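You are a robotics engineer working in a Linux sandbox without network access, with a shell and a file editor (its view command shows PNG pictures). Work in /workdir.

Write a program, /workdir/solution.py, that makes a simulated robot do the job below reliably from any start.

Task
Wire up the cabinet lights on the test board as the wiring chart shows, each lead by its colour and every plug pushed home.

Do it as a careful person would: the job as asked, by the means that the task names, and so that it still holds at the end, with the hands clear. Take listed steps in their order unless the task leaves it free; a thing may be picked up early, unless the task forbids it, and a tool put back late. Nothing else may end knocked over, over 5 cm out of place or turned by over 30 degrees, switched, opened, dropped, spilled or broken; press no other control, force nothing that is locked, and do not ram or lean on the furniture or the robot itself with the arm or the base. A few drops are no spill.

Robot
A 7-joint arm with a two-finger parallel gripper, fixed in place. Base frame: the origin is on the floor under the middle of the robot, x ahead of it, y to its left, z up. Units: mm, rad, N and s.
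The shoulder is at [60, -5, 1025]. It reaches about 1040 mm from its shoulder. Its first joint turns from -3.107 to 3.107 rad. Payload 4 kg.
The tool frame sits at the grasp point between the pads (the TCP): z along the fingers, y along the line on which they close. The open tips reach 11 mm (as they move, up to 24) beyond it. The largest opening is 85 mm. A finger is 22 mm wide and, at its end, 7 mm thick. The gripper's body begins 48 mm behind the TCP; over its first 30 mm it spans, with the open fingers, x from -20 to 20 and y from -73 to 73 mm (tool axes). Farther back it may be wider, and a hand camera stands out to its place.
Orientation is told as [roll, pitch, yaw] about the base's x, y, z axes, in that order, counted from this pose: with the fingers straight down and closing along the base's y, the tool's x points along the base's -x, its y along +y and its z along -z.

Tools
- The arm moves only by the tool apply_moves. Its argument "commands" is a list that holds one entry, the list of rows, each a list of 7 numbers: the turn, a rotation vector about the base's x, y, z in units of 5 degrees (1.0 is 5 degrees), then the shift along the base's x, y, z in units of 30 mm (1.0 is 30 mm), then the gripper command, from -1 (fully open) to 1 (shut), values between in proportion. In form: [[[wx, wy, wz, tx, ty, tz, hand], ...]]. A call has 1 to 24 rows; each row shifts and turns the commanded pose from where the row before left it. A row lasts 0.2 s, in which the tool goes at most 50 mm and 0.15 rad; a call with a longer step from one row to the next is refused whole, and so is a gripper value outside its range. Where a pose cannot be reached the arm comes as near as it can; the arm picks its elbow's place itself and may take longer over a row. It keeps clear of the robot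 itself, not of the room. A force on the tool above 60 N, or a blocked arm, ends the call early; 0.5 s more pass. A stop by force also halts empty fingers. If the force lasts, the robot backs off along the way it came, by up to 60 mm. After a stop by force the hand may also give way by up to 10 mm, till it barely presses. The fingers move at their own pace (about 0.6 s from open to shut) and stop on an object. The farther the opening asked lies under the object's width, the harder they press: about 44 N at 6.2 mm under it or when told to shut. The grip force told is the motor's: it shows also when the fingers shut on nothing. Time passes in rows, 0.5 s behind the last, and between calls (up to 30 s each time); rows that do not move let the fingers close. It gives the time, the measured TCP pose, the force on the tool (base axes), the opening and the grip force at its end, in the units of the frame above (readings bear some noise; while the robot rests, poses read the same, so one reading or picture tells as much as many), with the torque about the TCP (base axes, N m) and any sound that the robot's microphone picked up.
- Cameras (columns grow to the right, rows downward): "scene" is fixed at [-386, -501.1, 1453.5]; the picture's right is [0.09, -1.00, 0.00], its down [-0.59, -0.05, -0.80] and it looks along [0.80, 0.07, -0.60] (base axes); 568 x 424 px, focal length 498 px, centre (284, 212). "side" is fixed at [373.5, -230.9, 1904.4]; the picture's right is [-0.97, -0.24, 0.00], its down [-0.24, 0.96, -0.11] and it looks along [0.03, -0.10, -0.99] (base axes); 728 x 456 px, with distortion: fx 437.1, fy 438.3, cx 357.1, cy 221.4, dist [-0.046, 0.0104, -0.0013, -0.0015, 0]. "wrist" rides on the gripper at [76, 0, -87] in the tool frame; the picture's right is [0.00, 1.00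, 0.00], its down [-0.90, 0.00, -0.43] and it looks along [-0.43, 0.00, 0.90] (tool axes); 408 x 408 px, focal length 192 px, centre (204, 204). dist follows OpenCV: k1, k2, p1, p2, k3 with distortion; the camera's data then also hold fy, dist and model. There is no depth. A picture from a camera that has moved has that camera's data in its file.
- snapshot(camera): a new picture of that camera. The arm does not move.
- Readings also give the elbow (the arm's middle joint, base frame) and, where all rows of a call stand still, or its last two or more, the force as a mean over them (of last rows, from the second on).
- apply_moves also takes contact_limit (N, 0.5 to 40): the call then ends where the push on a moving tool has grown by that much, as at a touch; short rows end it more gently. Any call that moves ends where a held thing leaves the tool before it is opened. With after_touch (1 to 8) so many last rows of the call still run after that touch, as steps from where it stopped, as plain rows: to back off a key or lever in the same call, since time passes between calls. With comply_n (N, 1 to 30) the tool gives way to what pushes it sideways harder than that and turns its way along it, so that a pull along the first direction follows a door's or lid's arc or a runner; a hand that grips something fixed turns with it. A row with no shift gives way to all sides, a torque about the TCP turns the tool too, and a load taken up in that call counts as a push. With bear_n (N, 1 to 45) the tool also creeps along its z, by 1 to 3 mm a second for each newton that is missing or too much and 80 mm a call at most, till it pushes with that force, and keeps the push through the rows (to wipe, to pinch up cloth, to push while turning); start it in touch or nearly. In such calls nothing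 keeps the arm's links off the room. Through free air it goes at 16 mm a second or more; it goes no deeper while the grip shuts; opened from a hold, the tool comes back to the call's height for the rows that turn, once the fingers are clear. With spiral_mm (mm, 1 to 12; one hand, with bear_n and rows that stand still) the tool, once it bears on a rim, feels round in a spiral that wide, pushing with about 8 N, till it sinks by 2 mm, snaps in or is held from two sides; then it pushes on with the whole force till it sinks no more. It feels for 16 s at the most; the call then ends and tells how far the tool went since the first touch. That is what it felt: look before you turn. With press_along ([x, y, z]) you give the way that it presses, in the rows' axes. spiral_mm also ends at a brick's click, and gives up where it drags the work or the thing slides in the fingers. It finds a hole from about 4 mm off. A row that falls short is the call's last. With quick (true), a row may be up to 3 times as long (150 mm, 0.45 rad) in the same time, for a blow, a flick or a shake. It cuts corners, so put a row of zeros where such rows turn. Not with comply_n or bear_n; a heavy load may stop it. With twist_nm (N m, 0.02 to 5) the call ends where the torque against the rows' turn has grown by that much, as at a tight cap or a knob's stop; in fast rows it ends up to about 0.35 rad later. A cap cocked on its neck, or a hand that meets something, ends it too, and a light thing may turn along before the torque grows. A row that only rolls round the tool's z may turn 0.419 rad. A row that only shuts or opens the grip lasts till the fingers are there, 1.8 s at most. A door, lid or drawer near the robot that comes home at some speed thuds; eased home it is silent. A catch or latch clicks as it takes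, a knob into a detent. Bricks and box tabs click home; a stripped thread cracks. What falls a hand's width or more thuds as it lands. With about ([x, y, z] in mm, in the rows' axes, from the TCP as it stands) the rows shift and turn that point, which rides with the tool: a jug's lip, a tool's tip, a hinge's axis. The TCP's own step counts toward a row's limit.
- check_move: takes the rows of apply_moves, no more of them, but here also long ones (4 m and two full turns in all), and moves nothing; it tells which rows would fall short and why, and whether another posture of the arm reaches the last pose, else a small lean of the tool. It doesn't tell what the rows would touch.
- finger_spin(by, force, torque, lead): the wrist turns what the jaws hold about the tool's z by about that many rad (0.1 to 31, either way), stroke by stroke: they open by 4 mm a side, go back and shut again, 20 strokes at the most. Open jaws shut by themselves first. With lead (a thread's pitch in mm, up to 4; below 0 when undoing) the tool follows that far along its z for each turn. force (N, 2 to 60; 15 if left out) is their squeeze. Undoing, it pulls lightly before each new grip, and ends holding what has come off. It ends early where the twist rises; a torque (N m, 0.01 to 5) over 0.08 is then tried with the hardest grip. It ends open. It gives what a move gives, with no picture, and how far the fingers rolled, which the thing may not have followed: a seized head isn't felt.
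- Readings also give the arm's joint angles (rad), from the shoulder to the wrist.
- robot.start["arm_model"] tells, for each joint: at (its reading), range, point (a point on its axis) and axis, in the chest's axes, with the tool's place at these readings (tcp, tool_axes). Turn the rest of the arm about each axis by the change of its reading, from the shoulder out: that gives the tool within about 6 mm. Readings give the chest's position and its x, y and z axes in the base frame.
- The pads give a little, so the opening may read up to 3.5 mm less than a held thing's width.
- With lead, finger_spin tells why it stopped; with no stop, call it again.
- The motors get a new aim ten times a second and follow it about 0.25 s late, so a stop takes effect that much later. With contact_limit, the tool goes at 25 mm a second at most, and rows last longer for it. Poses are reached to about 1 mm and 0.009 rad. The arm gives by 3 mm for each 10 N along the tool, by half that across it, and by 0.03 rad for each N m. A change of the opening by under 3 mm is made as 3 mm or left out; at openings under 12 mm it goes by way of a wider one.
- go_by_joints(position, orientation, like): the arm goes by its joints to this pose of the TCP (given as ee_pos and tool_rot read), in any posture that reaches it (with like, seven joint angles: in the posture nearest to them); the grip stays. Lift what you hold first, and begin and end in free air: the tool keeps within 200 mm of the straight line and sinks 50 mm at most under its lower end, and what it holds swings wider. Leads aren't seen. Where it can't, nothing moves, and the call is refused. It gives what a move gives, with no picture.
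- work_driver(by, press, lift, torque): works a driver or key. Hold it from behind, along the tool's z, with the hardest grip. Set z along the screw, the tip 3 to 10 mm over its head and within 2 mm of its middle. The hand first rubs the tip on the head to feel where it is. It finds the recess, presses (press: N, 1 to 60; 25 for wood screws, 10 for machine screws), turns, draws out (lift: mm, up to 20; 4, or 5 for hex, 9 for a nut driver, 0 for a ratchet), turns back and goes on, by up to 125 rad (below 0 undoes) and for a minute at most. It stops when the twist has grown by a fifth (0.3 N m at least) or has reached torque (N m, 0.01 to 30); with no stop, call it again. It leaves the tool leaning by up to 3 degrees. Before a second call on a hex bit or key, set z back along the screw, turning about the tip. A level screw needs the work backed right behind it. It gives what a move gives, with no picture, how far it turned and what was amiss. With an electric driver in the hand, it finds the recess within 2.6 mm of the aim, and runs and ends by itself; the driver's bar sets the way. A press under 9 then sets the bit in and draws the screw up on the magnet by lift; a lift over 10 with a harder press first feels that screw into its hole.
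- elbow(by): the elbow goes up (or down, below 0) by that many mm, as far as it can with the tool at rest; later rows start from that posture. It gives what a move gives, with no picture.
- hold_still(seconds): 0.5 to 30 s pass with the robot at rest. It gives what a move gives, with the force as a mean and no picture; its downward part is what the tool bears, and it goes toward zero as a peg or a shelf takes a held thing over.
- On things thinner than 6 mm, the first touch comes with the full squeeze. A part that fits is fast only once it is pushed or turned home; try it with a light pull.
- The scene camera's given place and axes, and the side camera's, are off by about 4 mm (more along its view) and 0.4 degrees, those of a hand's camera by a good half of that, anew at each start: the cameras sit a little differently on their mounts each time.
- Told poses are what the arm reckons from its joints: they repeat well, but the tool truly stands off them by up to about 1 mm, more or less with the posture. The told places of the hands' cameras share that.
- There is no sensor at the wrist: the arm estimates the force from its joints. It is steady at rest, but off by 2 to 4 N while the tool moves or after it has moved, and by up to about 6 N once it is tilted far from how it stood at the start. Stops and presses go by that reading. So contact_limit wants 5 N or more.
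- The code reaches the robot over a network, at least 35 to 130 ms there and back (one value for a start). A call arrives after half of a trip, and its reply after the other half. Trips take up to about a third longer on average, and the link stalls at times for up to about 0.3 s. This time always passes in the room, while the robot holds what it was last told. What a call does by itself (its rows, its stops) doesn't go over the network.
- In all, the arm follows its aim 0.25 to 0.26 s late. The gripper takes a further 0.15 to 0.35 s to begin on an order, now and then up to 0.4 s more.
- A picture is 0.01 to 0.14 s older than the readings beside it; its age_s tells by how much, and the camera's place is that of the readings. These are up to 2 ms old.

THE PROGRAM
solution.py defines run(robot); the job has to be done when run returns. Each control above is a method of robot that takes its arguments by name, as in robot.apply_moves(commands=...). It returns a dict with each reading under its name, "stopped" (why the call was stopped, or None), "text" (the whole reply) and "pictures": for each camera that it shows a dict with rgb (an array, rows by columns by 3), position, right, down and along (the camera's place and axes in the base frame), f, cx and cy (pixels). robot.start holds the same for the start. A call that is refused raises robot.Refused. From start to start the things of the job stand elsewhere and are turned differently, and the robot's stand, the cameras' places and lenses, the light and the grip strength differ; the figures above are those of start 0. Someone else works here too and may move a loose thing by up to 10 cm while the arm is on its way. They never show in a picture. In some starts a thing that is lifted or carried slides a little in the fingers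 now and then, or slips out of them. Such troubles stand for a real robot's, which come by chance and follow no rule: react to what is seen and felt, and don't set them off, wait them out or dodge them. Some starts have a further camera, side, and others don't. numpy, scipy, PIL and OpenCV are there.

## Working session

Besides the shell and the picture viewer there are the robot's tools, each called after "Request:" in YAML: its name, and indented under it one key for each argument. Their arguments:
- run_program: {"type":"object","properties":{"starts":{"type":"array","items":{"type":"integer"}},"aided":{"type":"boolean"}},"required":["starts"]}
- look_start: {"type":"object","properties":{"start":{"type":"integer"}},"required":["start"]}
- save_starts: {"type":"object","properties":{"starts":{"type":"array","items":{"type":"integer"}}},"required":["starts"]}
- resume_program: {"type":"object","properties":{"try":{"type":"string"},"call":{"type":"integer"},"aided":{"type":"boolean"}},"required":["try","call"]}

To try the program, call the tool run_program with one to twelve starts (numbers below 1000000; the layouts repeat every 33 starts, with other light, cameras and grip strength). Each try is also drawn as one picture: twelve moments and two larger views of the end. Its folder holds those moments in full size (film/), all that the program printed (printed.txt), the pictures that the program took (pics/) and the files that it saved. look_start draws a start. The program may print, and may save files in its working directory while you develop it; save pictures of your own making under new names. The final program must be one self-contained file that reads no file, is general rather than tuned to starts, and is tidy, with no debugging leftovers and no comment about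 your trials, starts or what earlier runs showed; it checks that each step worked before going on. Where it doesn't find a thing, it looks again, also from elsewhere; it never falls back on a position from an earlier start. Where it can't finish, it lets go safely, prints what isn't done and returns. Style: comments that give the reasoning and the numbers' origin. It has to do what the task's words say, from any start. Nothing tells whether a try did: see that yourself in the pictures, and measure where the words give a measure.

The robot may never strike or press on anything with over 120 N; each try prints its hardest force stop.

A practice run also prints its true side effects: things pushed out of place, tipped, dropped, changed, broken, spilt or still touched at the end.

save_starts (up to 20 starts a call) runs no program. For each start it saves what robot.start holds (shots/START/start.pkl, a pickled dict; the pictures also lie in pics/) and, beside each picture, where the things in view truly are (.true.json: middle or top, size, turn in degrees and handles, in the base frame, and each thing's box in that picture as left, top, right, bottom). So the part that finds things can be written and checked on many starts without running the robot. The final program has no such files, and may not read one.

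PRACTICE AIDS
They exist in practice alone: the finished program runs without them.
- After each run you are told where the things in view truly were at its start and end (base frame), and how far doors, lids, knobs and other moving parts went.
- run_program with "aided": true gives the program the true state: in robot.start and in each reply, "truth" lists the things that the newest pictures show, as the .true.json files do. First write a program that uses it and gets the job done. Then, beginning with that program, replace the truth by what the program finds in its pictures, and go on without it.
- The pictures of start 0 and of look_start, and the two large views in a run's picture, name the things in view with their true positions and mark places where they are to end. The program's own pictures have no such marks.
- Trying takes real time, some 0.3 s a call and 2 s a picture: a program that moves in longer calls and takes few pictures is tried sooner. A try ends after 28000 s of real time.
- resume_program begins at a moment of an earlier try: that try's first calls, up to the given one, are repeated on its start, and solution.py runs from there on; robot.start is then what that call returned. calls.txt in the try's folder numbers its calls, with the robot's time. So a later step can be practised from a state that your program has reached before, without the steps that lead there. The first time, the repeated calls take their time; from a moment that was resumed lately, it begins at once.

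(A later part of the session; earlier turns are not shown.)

View /workdir/v/a.png

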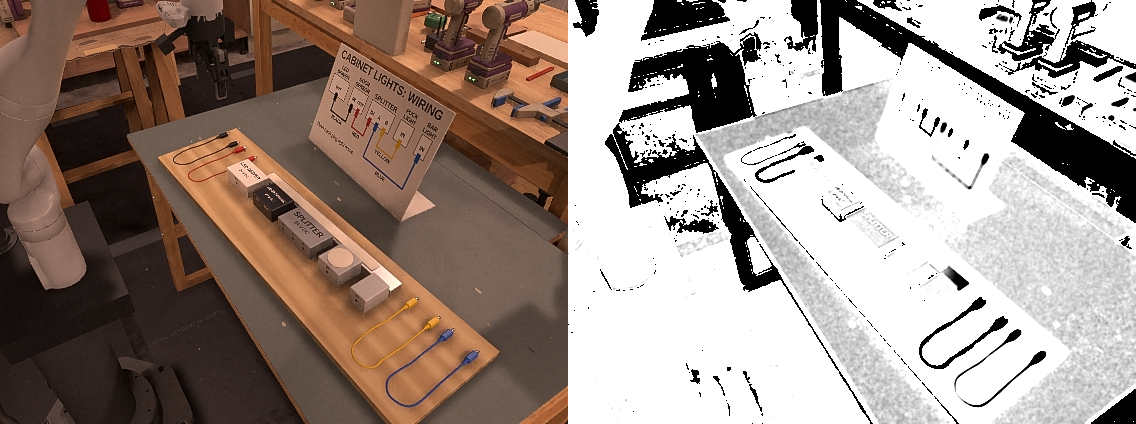

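```bash
cd /workdir && wc -l src/*.py && cat src/a_model.py src/b_view.py src/c_board.py
```

```text
   87 src/a_model.py
  104 src/b_view.py
  180 src/c_board.py
  172 src/d_plug.py
   46 src/e_chart.py
  148 src/f_arm.py
  548 src/g_job.py
   78 src/z_dev.py
   35 src/z_fault.py
 1398 total
"""Wires up the cabinet-light test board: eight plugs, each into the socket of its colour.

Lengths are in mm, angles in rad. The board's frame has its origin in the middle of its top
face: u runs along the row of sockets (left to right for someone facing them), v is the way
a plug goes in, and z is up.
"""
import math
from collections import namedtuple
from contextlib import suppress
from itertools import product

import cv2
import numpy as np
from scipy.ndimage import map_coordinates
from scipy.optimize import least_squares
from scipy.spatial.transform import Rotation

# ---------------------------------------------------------------------------------------------
# The parts' own dimensions, as measured on them. Where they stand is found in the pictures.
# ---------------------------------------------------------------------------------------------

# Solid blocks, each as its (u, v, z) low corner and high corner. The first is the wooden board.
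BLOCKS = np.array([
    [[-465, -128, -21], [465, 128, 0]],
    [[-265, -20, 0], [-165, 46, 40]],  # LED driver
    [[-141, -20, 0], [-59, 46, 40]],  # door sensor
    [[-34, -20, 0], [86, 46, 40]],  # splitter
    [[114, -20, 0], [178, 46, 40]],  # puck light
    [[214, -20, 0], [258, 46, 40]],  # the bar light's inlet
    [[-202, 50, 0], [258, 86, 20]],  # bar light
], float)
ROUNDING = 2.5  # radius of the blocks' edges
TABLE_Z = BLOCKS[0, 0, 2]

# The sockets' mouths, left to right as the chart draws them too.
SOCKET_NAMES = ("driver OUT", "sensor IN", "sensor OUT", "splitter IN",
                "splitter A", "splitter B", "puck light IN", "bar light IN")
SOCKETS = np.array([[u, -20, 20] for u in (-215, -119, -81, -12, 26, 64, 146, 236)], float)
ON_BLACK = (1, 2)  # on the black sensor only a socket's pale rim shows

# A plug: a 12 x 12 x 26 body, a 10 mm barrel ahead of it and a 10 mm cord sleeve behind.
PLUG_HALF_WIDTH = 6.0
PLUG_HALF_LENGTH = 13.0
BARREL_LENGTH = 10.0
CORD_LENGTH = 330.0
CORD_RADIUS = 1.9
COLOURS = ("black", "red", "yellow", "blue")

UP = np.array([0.0, 0.0, 1.0])


def turn(rotvec):
    return Rotation.from_rotvec(rotvec).as_matrix()


def heading(angle):
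    return np.array([math.cos(angle), math.sin(angle), 0.0])


def wrapped(angle):
    return (angle + math.pi) % (2 * math.pi) - math.pi


class Board:
    """Where the board lies: (x, y, z, yaw) of its frame in the base frame."""

    def __init__(self, pose):
        self.pose = np.array(pose, float)
        self.origin, self.yaw = self.pose[:3], self.pose[3]
        self.axes = turn(self.yaw * UP)

    def to_base(self, points):
        return np.asarray(points, float) @ self.axes.T + self.origin

    def from_base(self, points):
        return (np.asarray(points, float) - self.origin) @ self.axes

    def first_hit(self, eye, rays):
        """For rays from the eye (base frame): which block each meets first (-1: none), how far."""
        slopes = rays @ self.axes
        slopes = np.where(np.abs(slopes) < 1e-9, 1e-9, slopes)
        crossings = (BLOCKS - self.from_base(eye)) / slopes[:, None, None, :]
        enter, leave = crossings.min(2).max(2), crossings.max(2).min(2)
        distance = np.where((enter < leave) & (enter > 0), enter, np.inf)
        nearest = distance.min(1)
        return np.where(np.isfinite(nearest), distance.argmin(1), -1), nearest


# ---------------------------------------------------------------------------------------------
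# Pictures
# ---------------------------------------------------------------------------------------------

def ramp(values, zero, one):
    return np.clip((values - zero) / (one - zero), 0, 1)


class View:
    """A picture with its camera. mount is the camera's true shift and turn, in its own axes."""

    def __init__(self, picture, mount=np.zeros(6)):
        self.focal = float(picture["f"])
        # The given centre counts from a pixel's corner, array indices from its middle.
        self.centre = np.array([picture["cx"], picture["cy"]], float) - 0.5
        rgb = np.ascontiguousarray(picture["rgb"])
        if picture.get("dist") is not None:
            ideal = np.array([[self.focal, 0, self.centre[0]], [0, self.focal, self.centre[1]], [0, 0, 1]])
            lens = ideal.copy()
            lens[1, 1] = picture.get("fy", self.focal)
            rgb = cv2.undistort(rgb, lens, np.array(picture["dist"], float), None, ideal)
        self.rgb = rgb.astype(np.float32)
        self.told_eye = np.array(picture["position"], float)
        self.told_axes = np.array([picture["right"], picture["down"], picture["along"]], float).T
        self.clear = np.ones(rgb.shape[:2], np.float32)  # 0 where the gripper is in the way
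        # Colour ratios don't change with shadow or exposure. The 4 tames the grain in the dark.
        logs = np.log(cv2.GaussianBlur(self.rgb, (0, 0), 0.7) + 4)
        self.red_by_blue = logs[..., 0] - logs[..., 2]
        self.red_by_green = logs[..., 0] - logs[..., 1]
        self.set_mount(mount)

    def set_mount(self, mount):
        self.eye = self.told_eye + self.told_axes @ mount[:3]
        self.axes = self.told_axes @ turn(mount[3:])

    def project(self, points):
        local = (np.asarray(points, float) - self.eye) @ self.axes
        return local[..., :2] / np.maximum(local[..., 2:], 1e-3) * self.focal + self.centre

    def rays(self, pixels):
        flat = (np.asarray(pixels, float) - self.centre) / self.focal
        rays = np.concatenate([flat, np.ones_like(flat[..., :1])], -1) @ self.axes.T
        return rays / np.linalg.norm(rays, axis=-1, keepdims=True)

    @staticmethod
    def at(image, pixels):
        """The image's values at these pixels; 0 outside it."""
        return map_coordinates(image, [pixels[..., 1], pixels[..., 0]], order=1)

    def shows(self, pixels):
        return self.at(self.clear, pixels) > 0.99

    def mask_gripper(self, tcp, tool_axes, opening):
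        """Blanks out each finger, its linkage and the palm: boxes in the tool frame, with a margin."""
        gap = opening / 2 - 1
        tip = 25 - 12 * (opening / 85) ** 2  # the tips stand out 24 when shut, 11 when wide open
        parts = [[(12, gap, tip), (12, gap + 10, tip), (12, gap, tip - 40), (13, gap + 18, tip - 38)],
                 [(13, gap, tip - 38), (12, gap + 31, tip - 45), (12, 75, -50), (20, 75, -75), (20, 10, -60)],
                 [(20, 0, -50), (20, 40, -50), (20, 0, -75), (20, 40, -75)]]
        for part in parts:
            for side in (1, -1):
                corners = np.array([(x * sign, y * side, z) for x, y, z in part for sign in (1, -1)])
                outline = cv2.convexHull(self.project(corners @ tool_axes.T + tcp).round().astype(np.int32))
                cv2.fillConvexPoly(self.clear, outline, 0)

    def woodness(self):
        """1 on wood, 0 elsewhere. ln(red/blue) is 0.43 to 0.65 on the board and under 0.12 on grey."""
        return ramp(self.red_by_blue, 0.18, 0.33) * (self.red_by_blue < 1.0) * (self.red_by_green < 0.45)

    def likeness(self, colour, board):
        """How much each pixel has a lead's colour (0 to 1), and where that can be told at all.

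        Each ramp lies midway between the lead's colour ratio and that of the wood or the grey table.
        """
        if colour == "yellow":  # a sheen pales it nearly to the wood's warmth, but its hue stays greener
            hue = self.red_by_blue - 2 * self.red_by_green
            return ramp(hue, 0.2, 0.5) * ramp(self.red_by_blue, 0.55, 0.75), self.clear
        if colour == "red":
            return ramp(self.red_by_green, 0.4, 0.8), self.clear
        if colour == "blue":
            return ramp(self.red_by_blue, 0.0, -0.5), self.clear
        # Black has no hue. On the wood it shows as a lack of warmth (its top can shine as bright as
        # the table), on the table as much darker than that. Against the devices it can't be told.
        bright = self.rgb.max(2)
        pixels = np.indices(bright.shape)[::-1].reshape(2, -1).T
        block = board.first_hit(self.eye, self.rays(pixels))[0].reshape(bright.shape)

        def against(image, surface, width=35):
            """The image as a share of the surface round it, for things up to so many px wide."""
            smooth = cv2.blur(image, (width // 7,) * 2)
            return image / np.maximum(cv2.morphologyEx(smooth * surface, cv2.MORPH_CLOSE, np.ones((width,) * 2)), 1e-3)

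        wood = cv2.erode((block == 0).astype(np.float32), np.ones((5, 5)))
        warmth = against(np.minimum(self.red_by_blue, 0.6), wood)  # shaded wood keeps its warmth
        light = against(bright, wood)
        # The camera smears the wood's hue over dark faces and thin cords. Those are told by being darker
        # than any shadow (0.4 of the light), or by being sharp lines.
        on_wood = wood * np.max([ramp(warmth, 0.7, 0.45), ramp(light, 0.7, 0.45) * ramp(warmth, 1.0, 0.85),
                                 ramp(light, 0.4, 0.25), ramp(against(bright, wood, 7), 0.75, 0.55)], 0)
        on_table = ramp(against(bright, block < 0), 0.75, 0.55) * (block < 0) * (self.red_by_blue < 0.35)
        on_table = cv2.morphologyEx(on_table, cv2.MORPH_CLOSE, np.ones((7, 7)))
        return np.maximum(on_wood, on_table) * ramp(self.red_by_blue, -0.5, -0.3), self.clear * (wood + (block < 0))


# ---------------------------------------------------------------------------------------------
# Finding the board
# ---------------------------------------------------------------------------------------------

def search_board(views, heights):
    """The best match of 'a wooden oblong of the board's size with no wood round it', and its score.

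    The pictures are laid flat on a level plane; only at the right height has the oblong its true
    size. A perfect match scores 1.
    """
    cell = 10.0
    axis = np.arange(-1300, 1301, cell)  # the arm's reach plus half the board's length
    x, y = np.meshgrid(axis, axis)
    du, dv = np.meshgrid(*[np.arange(-540, 541, cell)] * 2)
    yaws = np.radians(np.arange(0, 180, 2.5))
    spectra = []
    for yaw in yaws:
        u = np.abs(du * math.cos(yaw) + dv * math.sin(yaw))
        v = np.abs(dv * math.cos(yaw) - du * math.sin(yaw))
        outside = np.maximum(u - BLOCKS[0, 1, 0], v - BLOCKS[0, 1, 1])
        wood = (outside < 0) & ((u > 290) | (v > 95))  # the devices take up the middle
        ring = (outside > 10) & (outside < 50)
        pattern = wood / wood.sum() - ring / ring.sum()
        spectra.append(np.conj(np.fft.rfft2(pattern, (288, 288))))
    maps = [(view.woodness() - 0.5) * view.clear for view in views]
    best, pose = -1.0, None
    for z in heights:
        plane = np.stack([x, y, np.full_like(x, z)], -1)
        flat = sum(view.at(image, view.project(plane)) for view, image in zip(views, maps))
        spectrum = np.fft.rfft2(np.clip(flat, -0.5, 0.5), (288, 288))
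        fitting = len(axis) - len(du) + 1
        for yaw, pattern in zip(yaws, spectra):
            score = np.fft.irfft2(spectrum * pattern)[:fitting, :fitting]
            row, column = np.unravel_index(score.argmax(), score.shape)
            if score[row, column] > best:
                best = score[row, column]
                pose = [axis[column + len(du) // 2], axis[row + len(du) // 2], z, yaw]
    if heading(pose[3] + math.pi / 2)[:2] @ pose[:2] < 0:  # the sockets face the robot
        pose[3] -= math.pi
    return Board(pose), best


def block_edges():
    """Points every 8 mm along the blocks' edges: place, direction and the edge's number."""
    points, directions, numbers = [], [], []
    for block in BLOCKS:
        for along in range(3):
            a, b = (along + 1) % 3, (along + 2) % 3
            for i, j in ((0, 0), (0, 1), (1, 0), (1, 1)):
                number = len(numbers) and numbers[-1] + 1
                for t in np.arange(block[0, along] + 6, block[1, along] - 5, 8):  # corners are rounded
                    point = np.zeros(3)
                    point[[along, a, b]] = t, block[i, a], block[j, b]
                    points.append(point)
                    directions.append(np.eye(3)[along])
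                    numbers.append(number)
    upper = np.array(points)[:, 2] >= 0  # the board's shaded sides melt into their shadow on the table
    return np.array(points)[upper], np.array(directions)[upper], np.array(numbers)[upper]


EDGE_POINTS, EDGE_DIRECTIONS, EDGE_NUMBERS = block_edges()


def peak_offset(before, peak, after):
    """Where the parabola through three neighbouring values peaks, from the middle one."""
    return 0.5 * (before - after) / np.minimum(before + after - 2 * peak, -1e-9)


def find_edges(view, board, reach):
    """Looks across each edge where wood should end, up to reach px either way, for where it does.

    Gives the sightings as rows (u, v, z, column, row, normal x, normal y, error in px), and the
    number of places that were looked at.
    """
    points = board.to_base(EDGE_POINTS)
    pixels = view.project(points)
    tangent = view.project(board.to_base(EDGE_POINTS + EDGE_DIRECTIONS)) - pixels
    normal = tangent[:, ::-1] * [1, -1] / (np.linalg.norm(tangent, axis=1, keepdims=True) + 1e-9)
    wood = [board.first_hit(view.eye, view.rays(pixels + side * normal))[0] == 0 for side in (3, 0.2, -0.2, -3)]
    unhidden = board.first_hit(view.eye, view.rays(pixels))[1] > np.linalg.norm(points - view.eye, axis=1) - 1
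    normal *= np.where(wood[0], 1, -1)[:, None]  # now it points into the wood
    keep = ((wood[0] == wood[1]) & (wood[1] != wood[2]) & (wood[2] == wood[3]) & unhidden
            & view.shows(pixels + 5 * normal) & view.shows(pixels - 5 * normal))
    pixels, normal = pixels[keep], normal[keep]
    steps = np.arange(-reach - 3, reach + 3.1, 0.5)
    lines = pixels[:, None] + steps[:, None] * normal[:, None]
    # Red minus blue mixes linearly at an edge, so its steepest rise is unbiased; the colour ratio
    # 3 px to either side tells an end of the wood from a shadow's edge or a cord.
    warmth = view.at(cv2.GaussianBlur(view.rgb[..., 0] - view.rgb[..., 2], (0, 0), 1.0), lines)
    ratio, seen = view.at(view.red_by_blue, lines), view.shows(lines)
    rise = np.gradient(warmth, axis=1)
    inner, outer = ratio[:, 12:], ratio[:, :-12]
    likely = (inner > 0.3) & (inner < 1.0) & (inner - outer > 0.15) & (outer > -0.4) & seen[:, 12:] & seen[:, :-12]
    best = np.where(likely, rise[:, 6:-6], 0).argmax(1) + 6
    n = np.arange(len(best))
    before, peak, after = rise[n, best - 1], rise[n, best], rise[n, best + 1]
    found = likely[n, best - 6] & (peak >= np.maximum(before, after))
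    offset = steps[best] + 0.5 * peak_offset(before, peak, after)
    # A rounded edge shows inside the sharp one, most so when it is seen along its diagonal.
    numbers, sight = EDGE_NUMBERS[keep], EDGE_POINTS[keep] - board.from_base(view.eye)
    across = np.cross(sight, EDGE_DIRECTIONS[keep])
    inset = ROUNDING * (np.abs(across).sum(1) / np.linalg.norm(across, axis=1) - 1)
    offset += inset * view.focal / np.linalg.norm(sight, axis=1)
    # Contact shadow shifts a whole edge by some 0.7 px, so its points don't average out.
    error = 0.7 * np.sqrt(np.bincount(numbers, minlength=1)[numbers])
    rows = np.column_stack([EDGE_POINTS[keep], pixels + offset[:, None] * normal, normal, error])
    return rows[found], len(rows)


def find_sockets(view, board, empty, reach):
    """Finds the empty sockets' mouths within reach mm; rows as from find_edges, two a socket."""
    cell = 0.25
    radius = np.hypot(*np.meshgrid(*[np.arange(-6, 6.01, cell)] * 2))
    span = np.arange(-6 - reach, 6.01 + reach, cell)
    du, dz = np.meshgrid(span, span)
    grey = view.rgb.mean(2)
    rows = []
    for k in empty:
        patch = view.project(board.to_base(SOCKETS[k] + np.stack([du, 0 * du, dz], -1)))
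        sight = SOCKETS[k] - board.from_base(view.eye)
        # A mouth seen flatter than about 17 degrees is a mere slit.
        if sight[1] < 0.3 * np.linalg.norm(sight) or not view.shows(patch[::8, ::8]).all():
            continue
        # The hole is 6.6 mm wide, its rim 8.2 mm. A thin rim never matches as well as a disc.
        pattern, needed = ((radius > 3.1) & (radius < 4.1), 0.7) if k in ON_BLACK else (radius > 3.3, 0.87)
        match = cv2.matchTemplate(view.at(grey, patch), cv2.GaussianBlur(pattern.astype(np.float32), (0, 0), 2),
                                  cv2.TM_CCOEFF_NORMED)
        _, score, _, (i, j) = cv2.minMaxLoc(match)
        if score < needed or min(i, j) == 0 or max(i, j) == len(match) - 1:
            continue
        shift = np.array([i + peak_offset(*match[j, i - 1:i + 2]), j + peak_offset(*match[j - 1:j + 2, i])])
        shift = shift * cell - reach
        pixel = view.project(board.to_base(SOCKETS[k] + [shift[0], 0, shift[1]]))
        rows += [[*SOCKETS[k], *pixel, *normal, 0.2] for normal in ((1, 0), (0, 1))]
    return np.array(rows).reshape(-1, 8)


def misses(view, board, rows):
    """By how many px each sighting lies off the model."""
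    return ((view.project(board.to_base(rows[:, :3])) - rows[:, 3:5]) * rows[:, 5:7]).sum(1)


def fit_board(views, board, leeway, empty=(), mount=None, reaches=(12, 12, 6, 3, 3)):
    """Draws the model onto the edges and sockets that the views show, with a narrowing search.

    leeway is how far x, y, z and yaw may be off. With mount, that of the hand camera is fitted
    as well. Gives the board, the mount, the share of the edges that fit and the sockets seen.
    """
    guess = board.pose
    state = np.concatenate([guess, [] if mount is None else mount])
    # The hand camera sits off its given place by about 2.3 mm and 0.23 degrees.
    prior = np.concatenate([guess, np.zeros(6)])[:len(state)]
    spread = np.concatenate([leeway, [2.3] * 3, [0.004] * 3])[:len(state)]

    def adopt(values):
        if mount is not None:
            for view in views:
                view.set_mount(values[4:])
        return Board(values[:4])

    for reach in reaches:
        board = adopt(state)
        edges, expected = zip(*[find_edges(view, board, reach) for view in views])
        mouths = [find_sockets(view, board, empty if reach <= 6 else (), 4) for view in views]
        sightings = [np.vstack(pair) for pair in zip(edges, mouths)]

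        def residuals(values):
            candidate, parts = adopt(values), [(values - prior) / spread]
            for view, rows in zip(views, sightings):
                off = misses(view, candidate, rows)
                parts.append(off / np.sqrt(1 + (off * 3 / reach) ** 2) ** 0.8 / rows[:, 7])  # strays count little
            return np.concatenate(parts)

        state = least_squares(residuals, state, x_scale=spread, max_nfev=25).x
    board = adopt(state)
    fitting = sum((np.abs(misses(view, board, rows)) < 2).sum() for view, rows in zip(views, edges))
    # Ten places are counted as fitting beforehand, so that a view with hardly an edge raises no alarm.
    return board, state[4:], (fitting + 10) / (sum(expected) + 10), sum(map(len, mouths)) // 2
```

```bash
cd /workdir && cat src/d_plug.py src/e_chart.py; cat t23.py t11.py
```

```text
# ---------------------------------------------------------------------------------------------
# Finding plugs
# ---------------------------------------------------------------------------------------------

class Plug:
    """A plug's pose in the base frame: its body's middle, where it points, how far its nose dips."""

    def __init__(self, middle, azimuth, dip=0.0, match=0.0):
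        self.middle, self.azimuth, self.dip, self.match = np.array(middle, float), azimuth, dip, match
        self.axes = turn(azimuth * UP) @ turn([0, dip, 0])  # x along the barrel, z up


def plug_parts():
    """The corners of the plug's convex parts, in its own axes: body, sleeve, a stub of cord, barrel."""
    half = np.array([PLUG_HALF_LENGTH, PLUG_HALF_WIDTH, PLUG_HALF_WIDTH])
    signs = np.array([(x, y, z) for x in (1, -1) for y in (1, -1) for z in (1, -1)])
    body = np.vstack([signs * (half - 1.3 * (1 - face)) for face in np.eye(3)])  # 1.3 mm bevels

    def cone(*rings):
        angles = np.arange(10) * math.pi / 5
        return np.array([(x, r * math.cos(a), r * math.sin(a)) for x, r in rings for a in angles])

    return body, cone((-13, 4), (-23, 2.8)), cone((-23, CORD_RADIUS), (-45, CORD_RADIUS)), cone((13, 2.7), (22, 2.7))


PLUG_PARTS = plug_parts()


def outside_outline(view, parts, middle, axes, pixels):
    """How many px each pixel lies outside the plug's outline (below 0: inside)."""
    distances = []
    for part in parts:
        corners = view.project(part @ axes.T + middle)
        hull = corners[cv2.convexHull(corners.astype(np.float32), returnPoints=False)[:, 0]]
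        sides = np.roll(hull, -1, 0) - hull
        normals = sides[:, ::-1] * [1, -1] / (np.linalg.norm(sides, axis=1, keepdims=True) + 1e-9)
        distances.append((pixels @ normals.T - (hull * normals).sum(1)).max(1))
    return np.min(distances, 0)


def fit_outline(sights, colour, pose_of, spread):
    """Fits the plug's outline to the coloured pixels of sights, each (view, likeness, usable).

    pose_of turns the unknowns, which start at 0 and are expected within spread, into the plug's
    middle and axes. Gives them, and the share by which outline and colour overlap (1 is perfect).
    """
    # 12 mm round the plug, up to where the cord may begin to bend away.
    near = np.array([(x, y, z) for x in (-33, 28) for y in (-13, 13) for z in (-6, 6)], float)
    parts = PLUG_PARTS if colour == "black" else PLUG_PARTS[:3]  # the steel barrel lacks hue, as black does
    shrink = 0.7 if colour == "black" else 0.0  # px; pixels on its rim take on the hue of the wood behind
    values = np.zeros(len(spread))
    for blur in (2.0, 0.8):  # px; the soft outline pulls from afar, the sharp one is exact
        middle, axes = pose_of(values)
        samples = []
        for view, likeness, usable in sights:
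            region = np.zeros(usable.shape, np.uint8)
            cv2.fillConvexPoly(region, cv2.convexHull(view.project(near @ axes.T + middle).round().astype(np.int32)), 1)
            rows, columns = np.nonzero(region * usable)
            if len(rows) < 60:
                return values, 0.0
            softened = cv2.GaussianBlur(likeness, (0, 0), blur - 0.5)
            samples.append((view, np.column_stack([columns, rows]).astype(float), softened[rows, columns]))

        def drawn(candidate):
            pose = pose_of(candidate)
            return np.concatenate([0.5 - 0.5 * np.tanh((outside_outline(view, parts, *pose, pixels) + shrink) / blur)
                                   for view, pixels, _ in samples])

        seen = np.concatenate([sample[2] for sample in samples])
        values = least_squares(lambda candidate: np.concatenate([drawn(candidate) - seen, candidate / spread]),
                               values, x_scale=spread, max_nfev=12).x
    model = drawn(values)
    return values, np.minimum(model, seen).sum() / max(np.maximum(model, seen).sum(), 1.0)


def fit_plug(sights, colour, guess):
    """The plug near the guess. Its height and dip are left free only with views from two sides."""
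    def plug_of(values):
        return Plug(guess.middle + values[:3], guess.azimuth + values[3], guess.dip + values[4])

    def pose_of(values):
        plug = plug_of(values)
        return plug.middle, plug.axes

    spread = [10, 10, 10, 0.5, 0.2] if len(sights) > 1 else [10, 10, 0.02, 0.5, 0.001]
    values, overlap = fit_outline(sights, colour, pose_of, np.array(spread))
    plug = plug_of(values)
    # What can't be seen is no evidence: the match falls with the hidden share of the plug's axis.
    spine = plug.middle + np.arange(-25, 18, 3)[:, None] * plug.axes[:, 0]
    plug.match = overlap * max(view.at(usable, view.project(spine)).mean() for view, _, usable in sights)
    return plug


def resting_place(view, board, point):
    """Where a plug seen towards this point lies: on the board, else on the table beside it."""
    ray = view.rays(view.project(point))
    for floor in (0.0, TABLE_Z):
        place = view.eye + ray * (board.origin[2] + floor + PLUG_HALF_WIDTH - view.eye[2]) / ray[2]
        if (np.abs(board.from_base(place)[:2]) < BLOCKS[0, 1, :2]).all():
            break
    return place


def find_plugs(view, board, colour, around, radius):
    """The plugs of this colour that the view shows near a point, best match first."""
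    cell = 2.0
    axis = np.arange(-radius, radius + 1, cell)
    ray = around - view.eye
    centre = view.eye + ray * (board.origin[2] + PLUG_HALF_WIDTH - view.eye[2]) / ray[2]
    plane = centre + np.stack([*np.meshgrid(axis, axis), np.zeros((len(axis),) * 2)], -1)
    likeness, usable = view.likeness(colour, board)
    flat = view.at(likeness * usable, view.project(plane))
    # The pattern: a body, a cord behind it, and neither beside it or ahead. The gaps leave room for
    # the plug's sides, which show in a slanting view.
    dx, dy = np.meshgrid(*[np.arange(-36, 37, cell)] * 2)
    azimuths = np.radians(np.arange(0, 360, 10))
    scores = []
    for azimuth in azimuths:
        ahead = dx * math.cos(azimuth) + dy * math.sin(azimuth)
        aside = np.abs(dy * math.cos(azimuth) - dx * math.sin(azimuth))
        body = (np.abs(ahead) < 13) & (aside < 6)
        cord = (ahead < -13) & (ahead > -34) & (aside < 2.5)
        beside = (ahead > -30) & (ahead < 16) & (aside > np.where(ahead < -20, 7, 10)) & (aside < 16)
        before = (ahead > 22) & (ahead < 34) & (aside < 6)
        pattern = (0.75 * (body / body.sum() - beside / beside.sum())
                   + 0.25 * (cord / cord.sum() - before / before.sum()))
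        scores.append(cv2.filter2D(flat, -1, pattern.astype(np.float32), borderType=cv2.BORDER_CONSTANT))
    best, way = np.max(scores, 0), np.argmax(scores, 0)
    plugs = []
    for _ in range(6):
        spot = np.unravel_index(best.argmax(), best.shape)
        if best[spot] < 0.5:  # a bare cord scores up to 0.45, a plug 0.6 and more
            break
        best[np.linalg.norm(plane - plane[spot], axis=2) < 20] = 0
        middle = resting_place(view, board, plane[spot])
        if (np.abs(board.from_base(middle)[:2]) > BLOCKS[0, 1, :2] + 130).any():
            continue  # farther from the board than a lead is likely to be pushed: the room's clutter
        for flip in (0, math.pi):
            plugs.append(fit_plug([(view, likeness, usable)], colour, Plug(middle, azimuths[way[spot]] + flip)))
    distinct = []
    for plug in sorted(plugs, key=lambda found: -found.match):
        # Under 0.6 it is a bend of cord or a blot, and a poorer match on a plug's own sleeve is no second plug.
        offsets = [(plug.middle - other.middle) @ other.axes for other in distinct]
        if plug.match > 0.6 and all(abs(ahead) > 28 or abs(aside) > 9 for ahead, aside, _ in offsets):
            distinct.append(plug)
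    return distinct


CORD_START = 27.0  # from a plug's middle to 4 mm behind its sleeve
CORD_STEP = 8.0


def trace_cord(view, board, colour, plug):
    """Follows the cord from a plug, step by step; gives its places as poses that point to the plug.

    It bends by up to 0.5 rad a step, and is lost for three steps at most where something crosses it.
    """
    likeness, usable = view.likeness(colour, board)
    image = cv2.GaussianBlur(likeness * usable, (0, 0), 1.0)
    bends = np.linspace(-0.5, 0.5, 21)
    point, azimuth = plug.middle - CORD_START * heading(plug.azimuth), plug.azimuth
    places, lost = [], 0
    while len(places) < CORD_LENGTH / CORD_STEP and lost <= 3:
        back = -np.array([heading(azimuth + bend) for bend in bends])
        ahead = point + back[:, None] * np.array([0.5, 1, 1.5, 2])[:, None] * CORD_STEP
        scores = view.at(image, view.project(ahead)).mean(1) - 0.2 * np.abs(bends)
        lost = 0 if scores.max() > 0.25 else lost + 1
        azimuth += 0 if lost else bends[scores.argmax()]
        point = point - CORD_STEP * heading(azimuth)
        places.append(Plug(resting_place(view, board, point), azimuth, match=scores.max()))
    return places[:len(places) - lost]


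# ---------------------------------------------------------------------------------------------
# Reading the chart
# ---------------------------------------------------------------------------------------------

# The chart stands behind the board and draws the sockets in a row, at 0.743 of their true spacing,
# each with an 11 mm wide plug in its lead's colour. That row is some 130 mm over the board's top.
CHART_MARKS = 0.743 * (SOCKETS[:, 0] - SOCKETS[[0, -1], 0].mean())
CHART_ROW = np.array([0.0, 290.0, 130.0])
# The share of the paper's red, green and blue that each ink takes away.
INKS = {"black": (0.78, 0.81, 0.82), "red": (0.33, 0.73, 0.76), "yellow": (0.09, 0.21, 0.66), "blue": (0.7, 0.62, 0.38)}


def read_chart(view, board):
    """The colour that the chart gives each socket, or None if this view doesn't show them all."""
    paper = cv2.morphologyEx(cv2.GaussianBlur(view.rgb, (0, 0), 0.7), cv2.MORPH_CLOSE, np.ones((15, 15)))
    ink = np.clip(1 - view.rgb / np.maximum(paper, 30), 0, 1) * view.clear[..., None]
    strongest = np.minimum(ink.max(2), 0.5)  # so that pale yellow weighs as much as black
    cell = 2.0
    offsets = np.arange(-190, 191, cell)
    comb = cv2.GaussianBlur((np.abs(offsets[:, None] - CHART_MARKS).min(1) < 5.5).astype(np.float32)[None], (0, 0), 1.0)
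    along, behind = np.meshgrid(np.arange(-450, 451, cell), np.arange(-170, 171, 4.0))
    best, marks = 0.0, None
    for yaw in np.radians(np.arange(-35, 36, 1.5)):
        level = along[..., None] * heading(yaw) + behind[..., None] * heading(yaw + math.pi / 2)
        for height in (-12, 0, 12):
            plane = board.to_base(CHART_ROW + level + height * UP)
            flat = view.at(strongest, view.project(plane))
            flat[:, ::2] += 0.02  # keeps the correlation defined where the picture is blank
            _, score, _, (column, row) = cv2.minMaxLoc(cv2.matchTemplate(flat, comb, cv2.TM_CCOEFF_NORMED))
            if score > best:
                best = score
                marks = plane[row, column + len(offsets) // 2] + CHART_MARKS[:, None] * heading(board.yaw + yaw)
    if best < 0.8:  # the row scores over 0.9
        return None
    pixels = view.project(marks)
    seen = np.array([view.at(cv2.blur(ink[..., channel], (3, 3)), pixels) for channel in range(3)]).T
    # Blur thins an ink but doesn't change its hue, so only the direction is compared.
    inks = np.array([INKS[colour] for colour in COLOURS])
    seen /= np.maximum(np.linalg.norm(seen, axis=1, keepdims=True), 0.15)
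    alike = seen @ (inks.T / np.linalg.norm(inks, axis=1))
    wiring = [COLOURS[i] for i in alike.argmax(1)]
    if alike.max(1).min() < 0.98 or any(wiring.count(colour) != 2 for colour in COLOURS):
        return None
    return wiring
import pickle,glob,json,sys
from sol import *
W='black black red red blue yellow yellow blue'.split()
def truth(n):
    for m in (n,n%33):
        for f in glob.glob('shots/%d/pics/*.true.json'%m):
            T=json.load(open(f)); T=T if isinstance(T,list) else T.get('things',T)
            P={t['name']:t for t in T if 'lead' in t['name']}
            if 'black lead' in P and 'blue lead' in P:
                a,b=np.array(P['black lead']['centre']),np.array(P['blue lead']['centre']); y=math.atan2(*(b-a)[1::-1])
                return (a+b)/2+31*heading(y+math.pi/2),y
for d in sorted(glob.glob('shots/4?????'))[int(sys.argv[1])::2]:
    n=int(d[6:]); s=pickle.load(open(d+'/start.pkl','rb')); v=View(s['pictures']['scene'])
    b,sc=search_board([v],np.arange(560.,1001,20)); o,y=truth(n); t=Board([*o[:2],761,y])
    print(n,'%.2f'%sc,(b.origin-t.origin).round(),round(math.degrees(wrapped(b.yaw-y))),{None:'none'}.get(None) if (w:=read_chart(v,t)) is None else w==W,'q',np.round(s['joint angles'],1)[[1,2,5]],np.round(s['tool_rot'],1)[2],flush=True)
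import pickle,sys,cv2,glob,numpy as np
from sol import *
def load(f):
    p=pickle.load(open(f,'rb')); v=View(p)
    ax=Rotation.from_euler('xyz',p['tool_rot']).as_matrix()@FINGERS_DOWN
    v.mask_gripper(np.array(p['ee_pos']),ax,p['w']); return p,v
if __name__=='__main__':
  ims=[]
  for s in (106,103):
    d='runs/016_start%d/'%s
    (p,v1),(q,v2)=load(d+'001_survey.pkl'),load(d+'002_survey.pkl')
    b,sc=search_board([v1,v2],p['board'][2]+np.arange(-40,41,10)); print(b.pose,sc)
    b2,_,fit,_=fit_board([v1,v2],b,[15,15,15,.03]); print(b2.pose,fit)
    row=[]
    for v in (v1,v2):
        im=cv2.resize(v.rgb[...,::-1].astype(np.uint8),None,fx=2,fy=2)
        for px in v.project(b2.to_base(EDGE_POINTS)): cv2.circle(im,tuple((px*2+.5).round().astype(int)),1,(0,255,0),-1)
        for r in find_edges(v,b,12)[0]: cv2.circle(im,tuple((r[3:5]*2+.5).round().astype(int)),2,(255,0,255),-1)
        row.append(im[100:700])
    ims.append(np.hstack(row))
  cv2.imwrite('v/a.png',np.vstack(ims))
```

```bash
cd /workdir && cat src/f_arm.py
```

```text
# ---------------------------------------------------------------------------------------------
# The arm
# ---------------------------------------------------------------------------------------------

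FINGERS_DOWN = np.diag([-1.0, 1.0, -1.0])  # the tool's axes at roll = pitch = yaw = 0
WIDE_OPEN = 85.0
TIP_REACH = 24.0  # of the nearly shut fingers, beyond the TCP
FINGER_HALF_WIDTH = 11.0
FINGER_THICKNESS = 9.0  # with its pad and some play


class Setback(Exception):
    """A step didn't work out."""


def tool_axes(azimuth, lean):
    """Fingers closing level and across the azimuth, leaning forward, the camera behind them."""
    return turn(azimuth * UP) @ turn([0, -lean, 0]) @ FINGERS_DOWN


class Arm:
    """The robot's controls in terms of poses, with its latest reading."""

    def __init__(self, robot):
        self.robot, self.reading = robot, robot.start
        self.opening = min(robot.start["gripper_width"], WIDE_OPEN)  # as asked, not as measured
        self.camera = (robot.start["pictures"]["wrist"]["position"] - self.tcp) @ self.axes  # in the tool frame
        self.mount = np.zeros(6)
        model = robot.start["arm_model"]
        joints = np.array(model["point"], float)
        self.shoulder = np.array([*joints[0, :2], joints[1, 2]]) + robot.start["chest position"]
        self.hand_length = np.linalg.norm(model["tcp"] - joints[5])
        # 97 % of the full stretch keeps the elbow bent by about 0.5 rad, away from the singularity.
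        self.stretch = 0.97 * (np.linalg.norm(joints[3] - joints[1]) + np.linalg.norm(joints[5] - joints[3]))

    @property
    def tcp(self):
        return np.array(self.reading["ee_pos"], float)

    @property
    def axes(self):
        return Rotation.from_euler("xyz", self.reading["tool_rot"]).as_matrix() @ FINGERS_DOWN

    @property
    def attitude(self):
        """The (azimuth, lean) that tool_axes would need to give the present axes."""
        side, fingers = self.axes[:, 1], self.axes[:, 2]
        azimuth = math.atan2(-side[0], side[1])
        return azimuth, math.atan2(fingers @ heading(azimuth), -fingers[2])

    def bearing(self, point):
        return math.atan2(point[1] - self.shoulder[1], point[0] - self.shoulder[0])

    def reaches(self, tcp, azimuth, lean):
        """Whether a pose lies within the arm's stretch and the wrist's roll.

        The roll ends 3.05 rad from pointing outward, and the elbow's swing takes up to 0.5 of that.
        """
        wrist = tcp - self.hand_length * tool_axes(azimuth, lean)[:, 2]
        return np.linalg.norm(wrist - self.shoulder) < self.stretch and abs(wrapped(azimuth - self.bearing(tcp))) < 2.5

    def run_rows(self, steps, **options):
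        """Runs (turn, shift) steps with the present grip; tells whether they ran without a stop."""
        grip = 1 - 2 * self.opening / WIDE_OPEN
        rows = [[*map(float, np.degrees(rotation) / 5), *map(float, shift / 30), grip] for rotation, shift in steps]
        for first in range(0, len(rows), 24):
            try:
                self.reading = self.robot.apply_moves(commands=[rows[first:first + 24]], **options)
            except self.robot.Refused as refusal:
                raise Setback(f"a move was refused: {refusal}") from refusal
            if self.reading["stopped"]:
                return False
        return True

    def steps_to(self, tcp, azimuth, lean, stride):
        """The straight way to a pose, in steps of stride mm and 0.11 rad at most (a row may turn 0.15)."""
        from_azimuth, from_lean = self.attitude
        # The wrist's roll ends half a turn from pointing outward, so it never turns through that.
        from_bearing, to_bearing = self.bearing(self.tcp), self.bearing(tcp)
        swing = (wrapped(azimuth - to_bearing) + wrapped(to_bearing - from_bearing)
                 - wrapped(from_azimuth - from_bearing))
        shift = tcp - self.tcp
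        count = math.ceil(max(np.linalg.norm(shift) / stride, math.hypot(swing, lean - from_lean) / 0.11, 1))
        poses = [self.axes] + [tool_axes(from_azimuth + swing * t, from_lean + (lean - from_lean) * t)
                               for t in np.arange(1, count + 1) / count]
        return [(Rotation.from_matrix(b @ a.T).as_rotvec(), shift / count) for a, b in zip(poses, poses[1:])]

    def move(self, tcp, azimuth=None, lean=None, stride=36, within=3.0, **options):
        """Goes straight to a pose and trims it to within so many mm; tells whether it got there."""
        if azimuth is None:
            azimuth, lean = self.attitude
        for _ in range(3):
            if not self.run_rows(self.steps_to(tcp, azimuth, lean, stride), **options):
                return False
            miss = np.linalg.norm(tcp - self.tcp)
            # Free air reads up to 6 N; more means that something is in the way, and trimming would press on it.
            if miss < within or np.linalg.norm(self.reading["contact_force"]) > 9:
                break
        return miss < within + 2

    def travel(self, tcp, azimuth=None, lean=None, **options):
        """A move that has to get there."""
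        if not self.move(tcp, azimuth, lean, **options):
            raise Setback("the hand didn't get where it should")

    def set_opening(self, opening):
        self.opening = opening
        self.run_rows([(np.zeros(3), np.zeros(3))] * 4)  # up to 0.75 s till the fingers start, 0.6 s to go

    def holds(self, width):
        """Whether the fingers are shut on something this wide; the 2.6 mm allow for the pads' give."""
        return self.opening == 0 and abs(self.reading["gripper_width"] - width) < 2.6

    @property
    def wrist_turned_over(self):
        return self.reading["joint angles"][5] < 0

    def turn_wrist_over(self, bearing, height):
        """Takes the posture in which the wrist's roll is mid-range with the camera behind the fingers.

        The hand swings out on the way, and the move is refused where that strays too far from the
        straight line. Any place near the bearing will do, so several are offered.
        """
        self.move(np.array([*self.tcp[:2], height]))
        first = 1 if self.reading["joint angles"][2] > 0 else -1
        for aside, radius, side in product((0, 0.3, -0.3, 0.6, -0.6), (400, 450, 350), (first, -first)):
            azimuth = bearing + aside
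            place = [*(self.shoulder + radius * heading(azimuth))[:2].tolist(), height]
            # That posture for such a place, from the arm's model, with the elbow out to either side.
            posture = [azimuth + 0.67 * side, 0.3, 0.9 * side, 1.5, 2.9 * side, -1.45, 0.25 * side]
            with suppress(self.robot.Refused):
                self.reading = self.robot.go_by_joints(position=place, orientation=[0.0, 0.0, azimuth], like=posture)
                if self.wrist_turned_over:
                    return
        raise Setback("the wrist can't be turned over")

    def look(self):
        """A picture from the hand. It's up to 0.14 s older than its pose, so the arm has to be at rest."""
        for _ in range(4):
            view = View(self.robot.snapshot(camera="wrist")["pictures"]["wrist"], self.mount)
            if np.linalg.norm(view.told_eye - self.tcp - self.axes @ self.camera) < 1.2:
                break
            self.reading = self.robot.hold_still(seconds=0.5)
        view.mask_gripper(self.tcp, self.axes, self.reading["gripper_width"])
        return view
```

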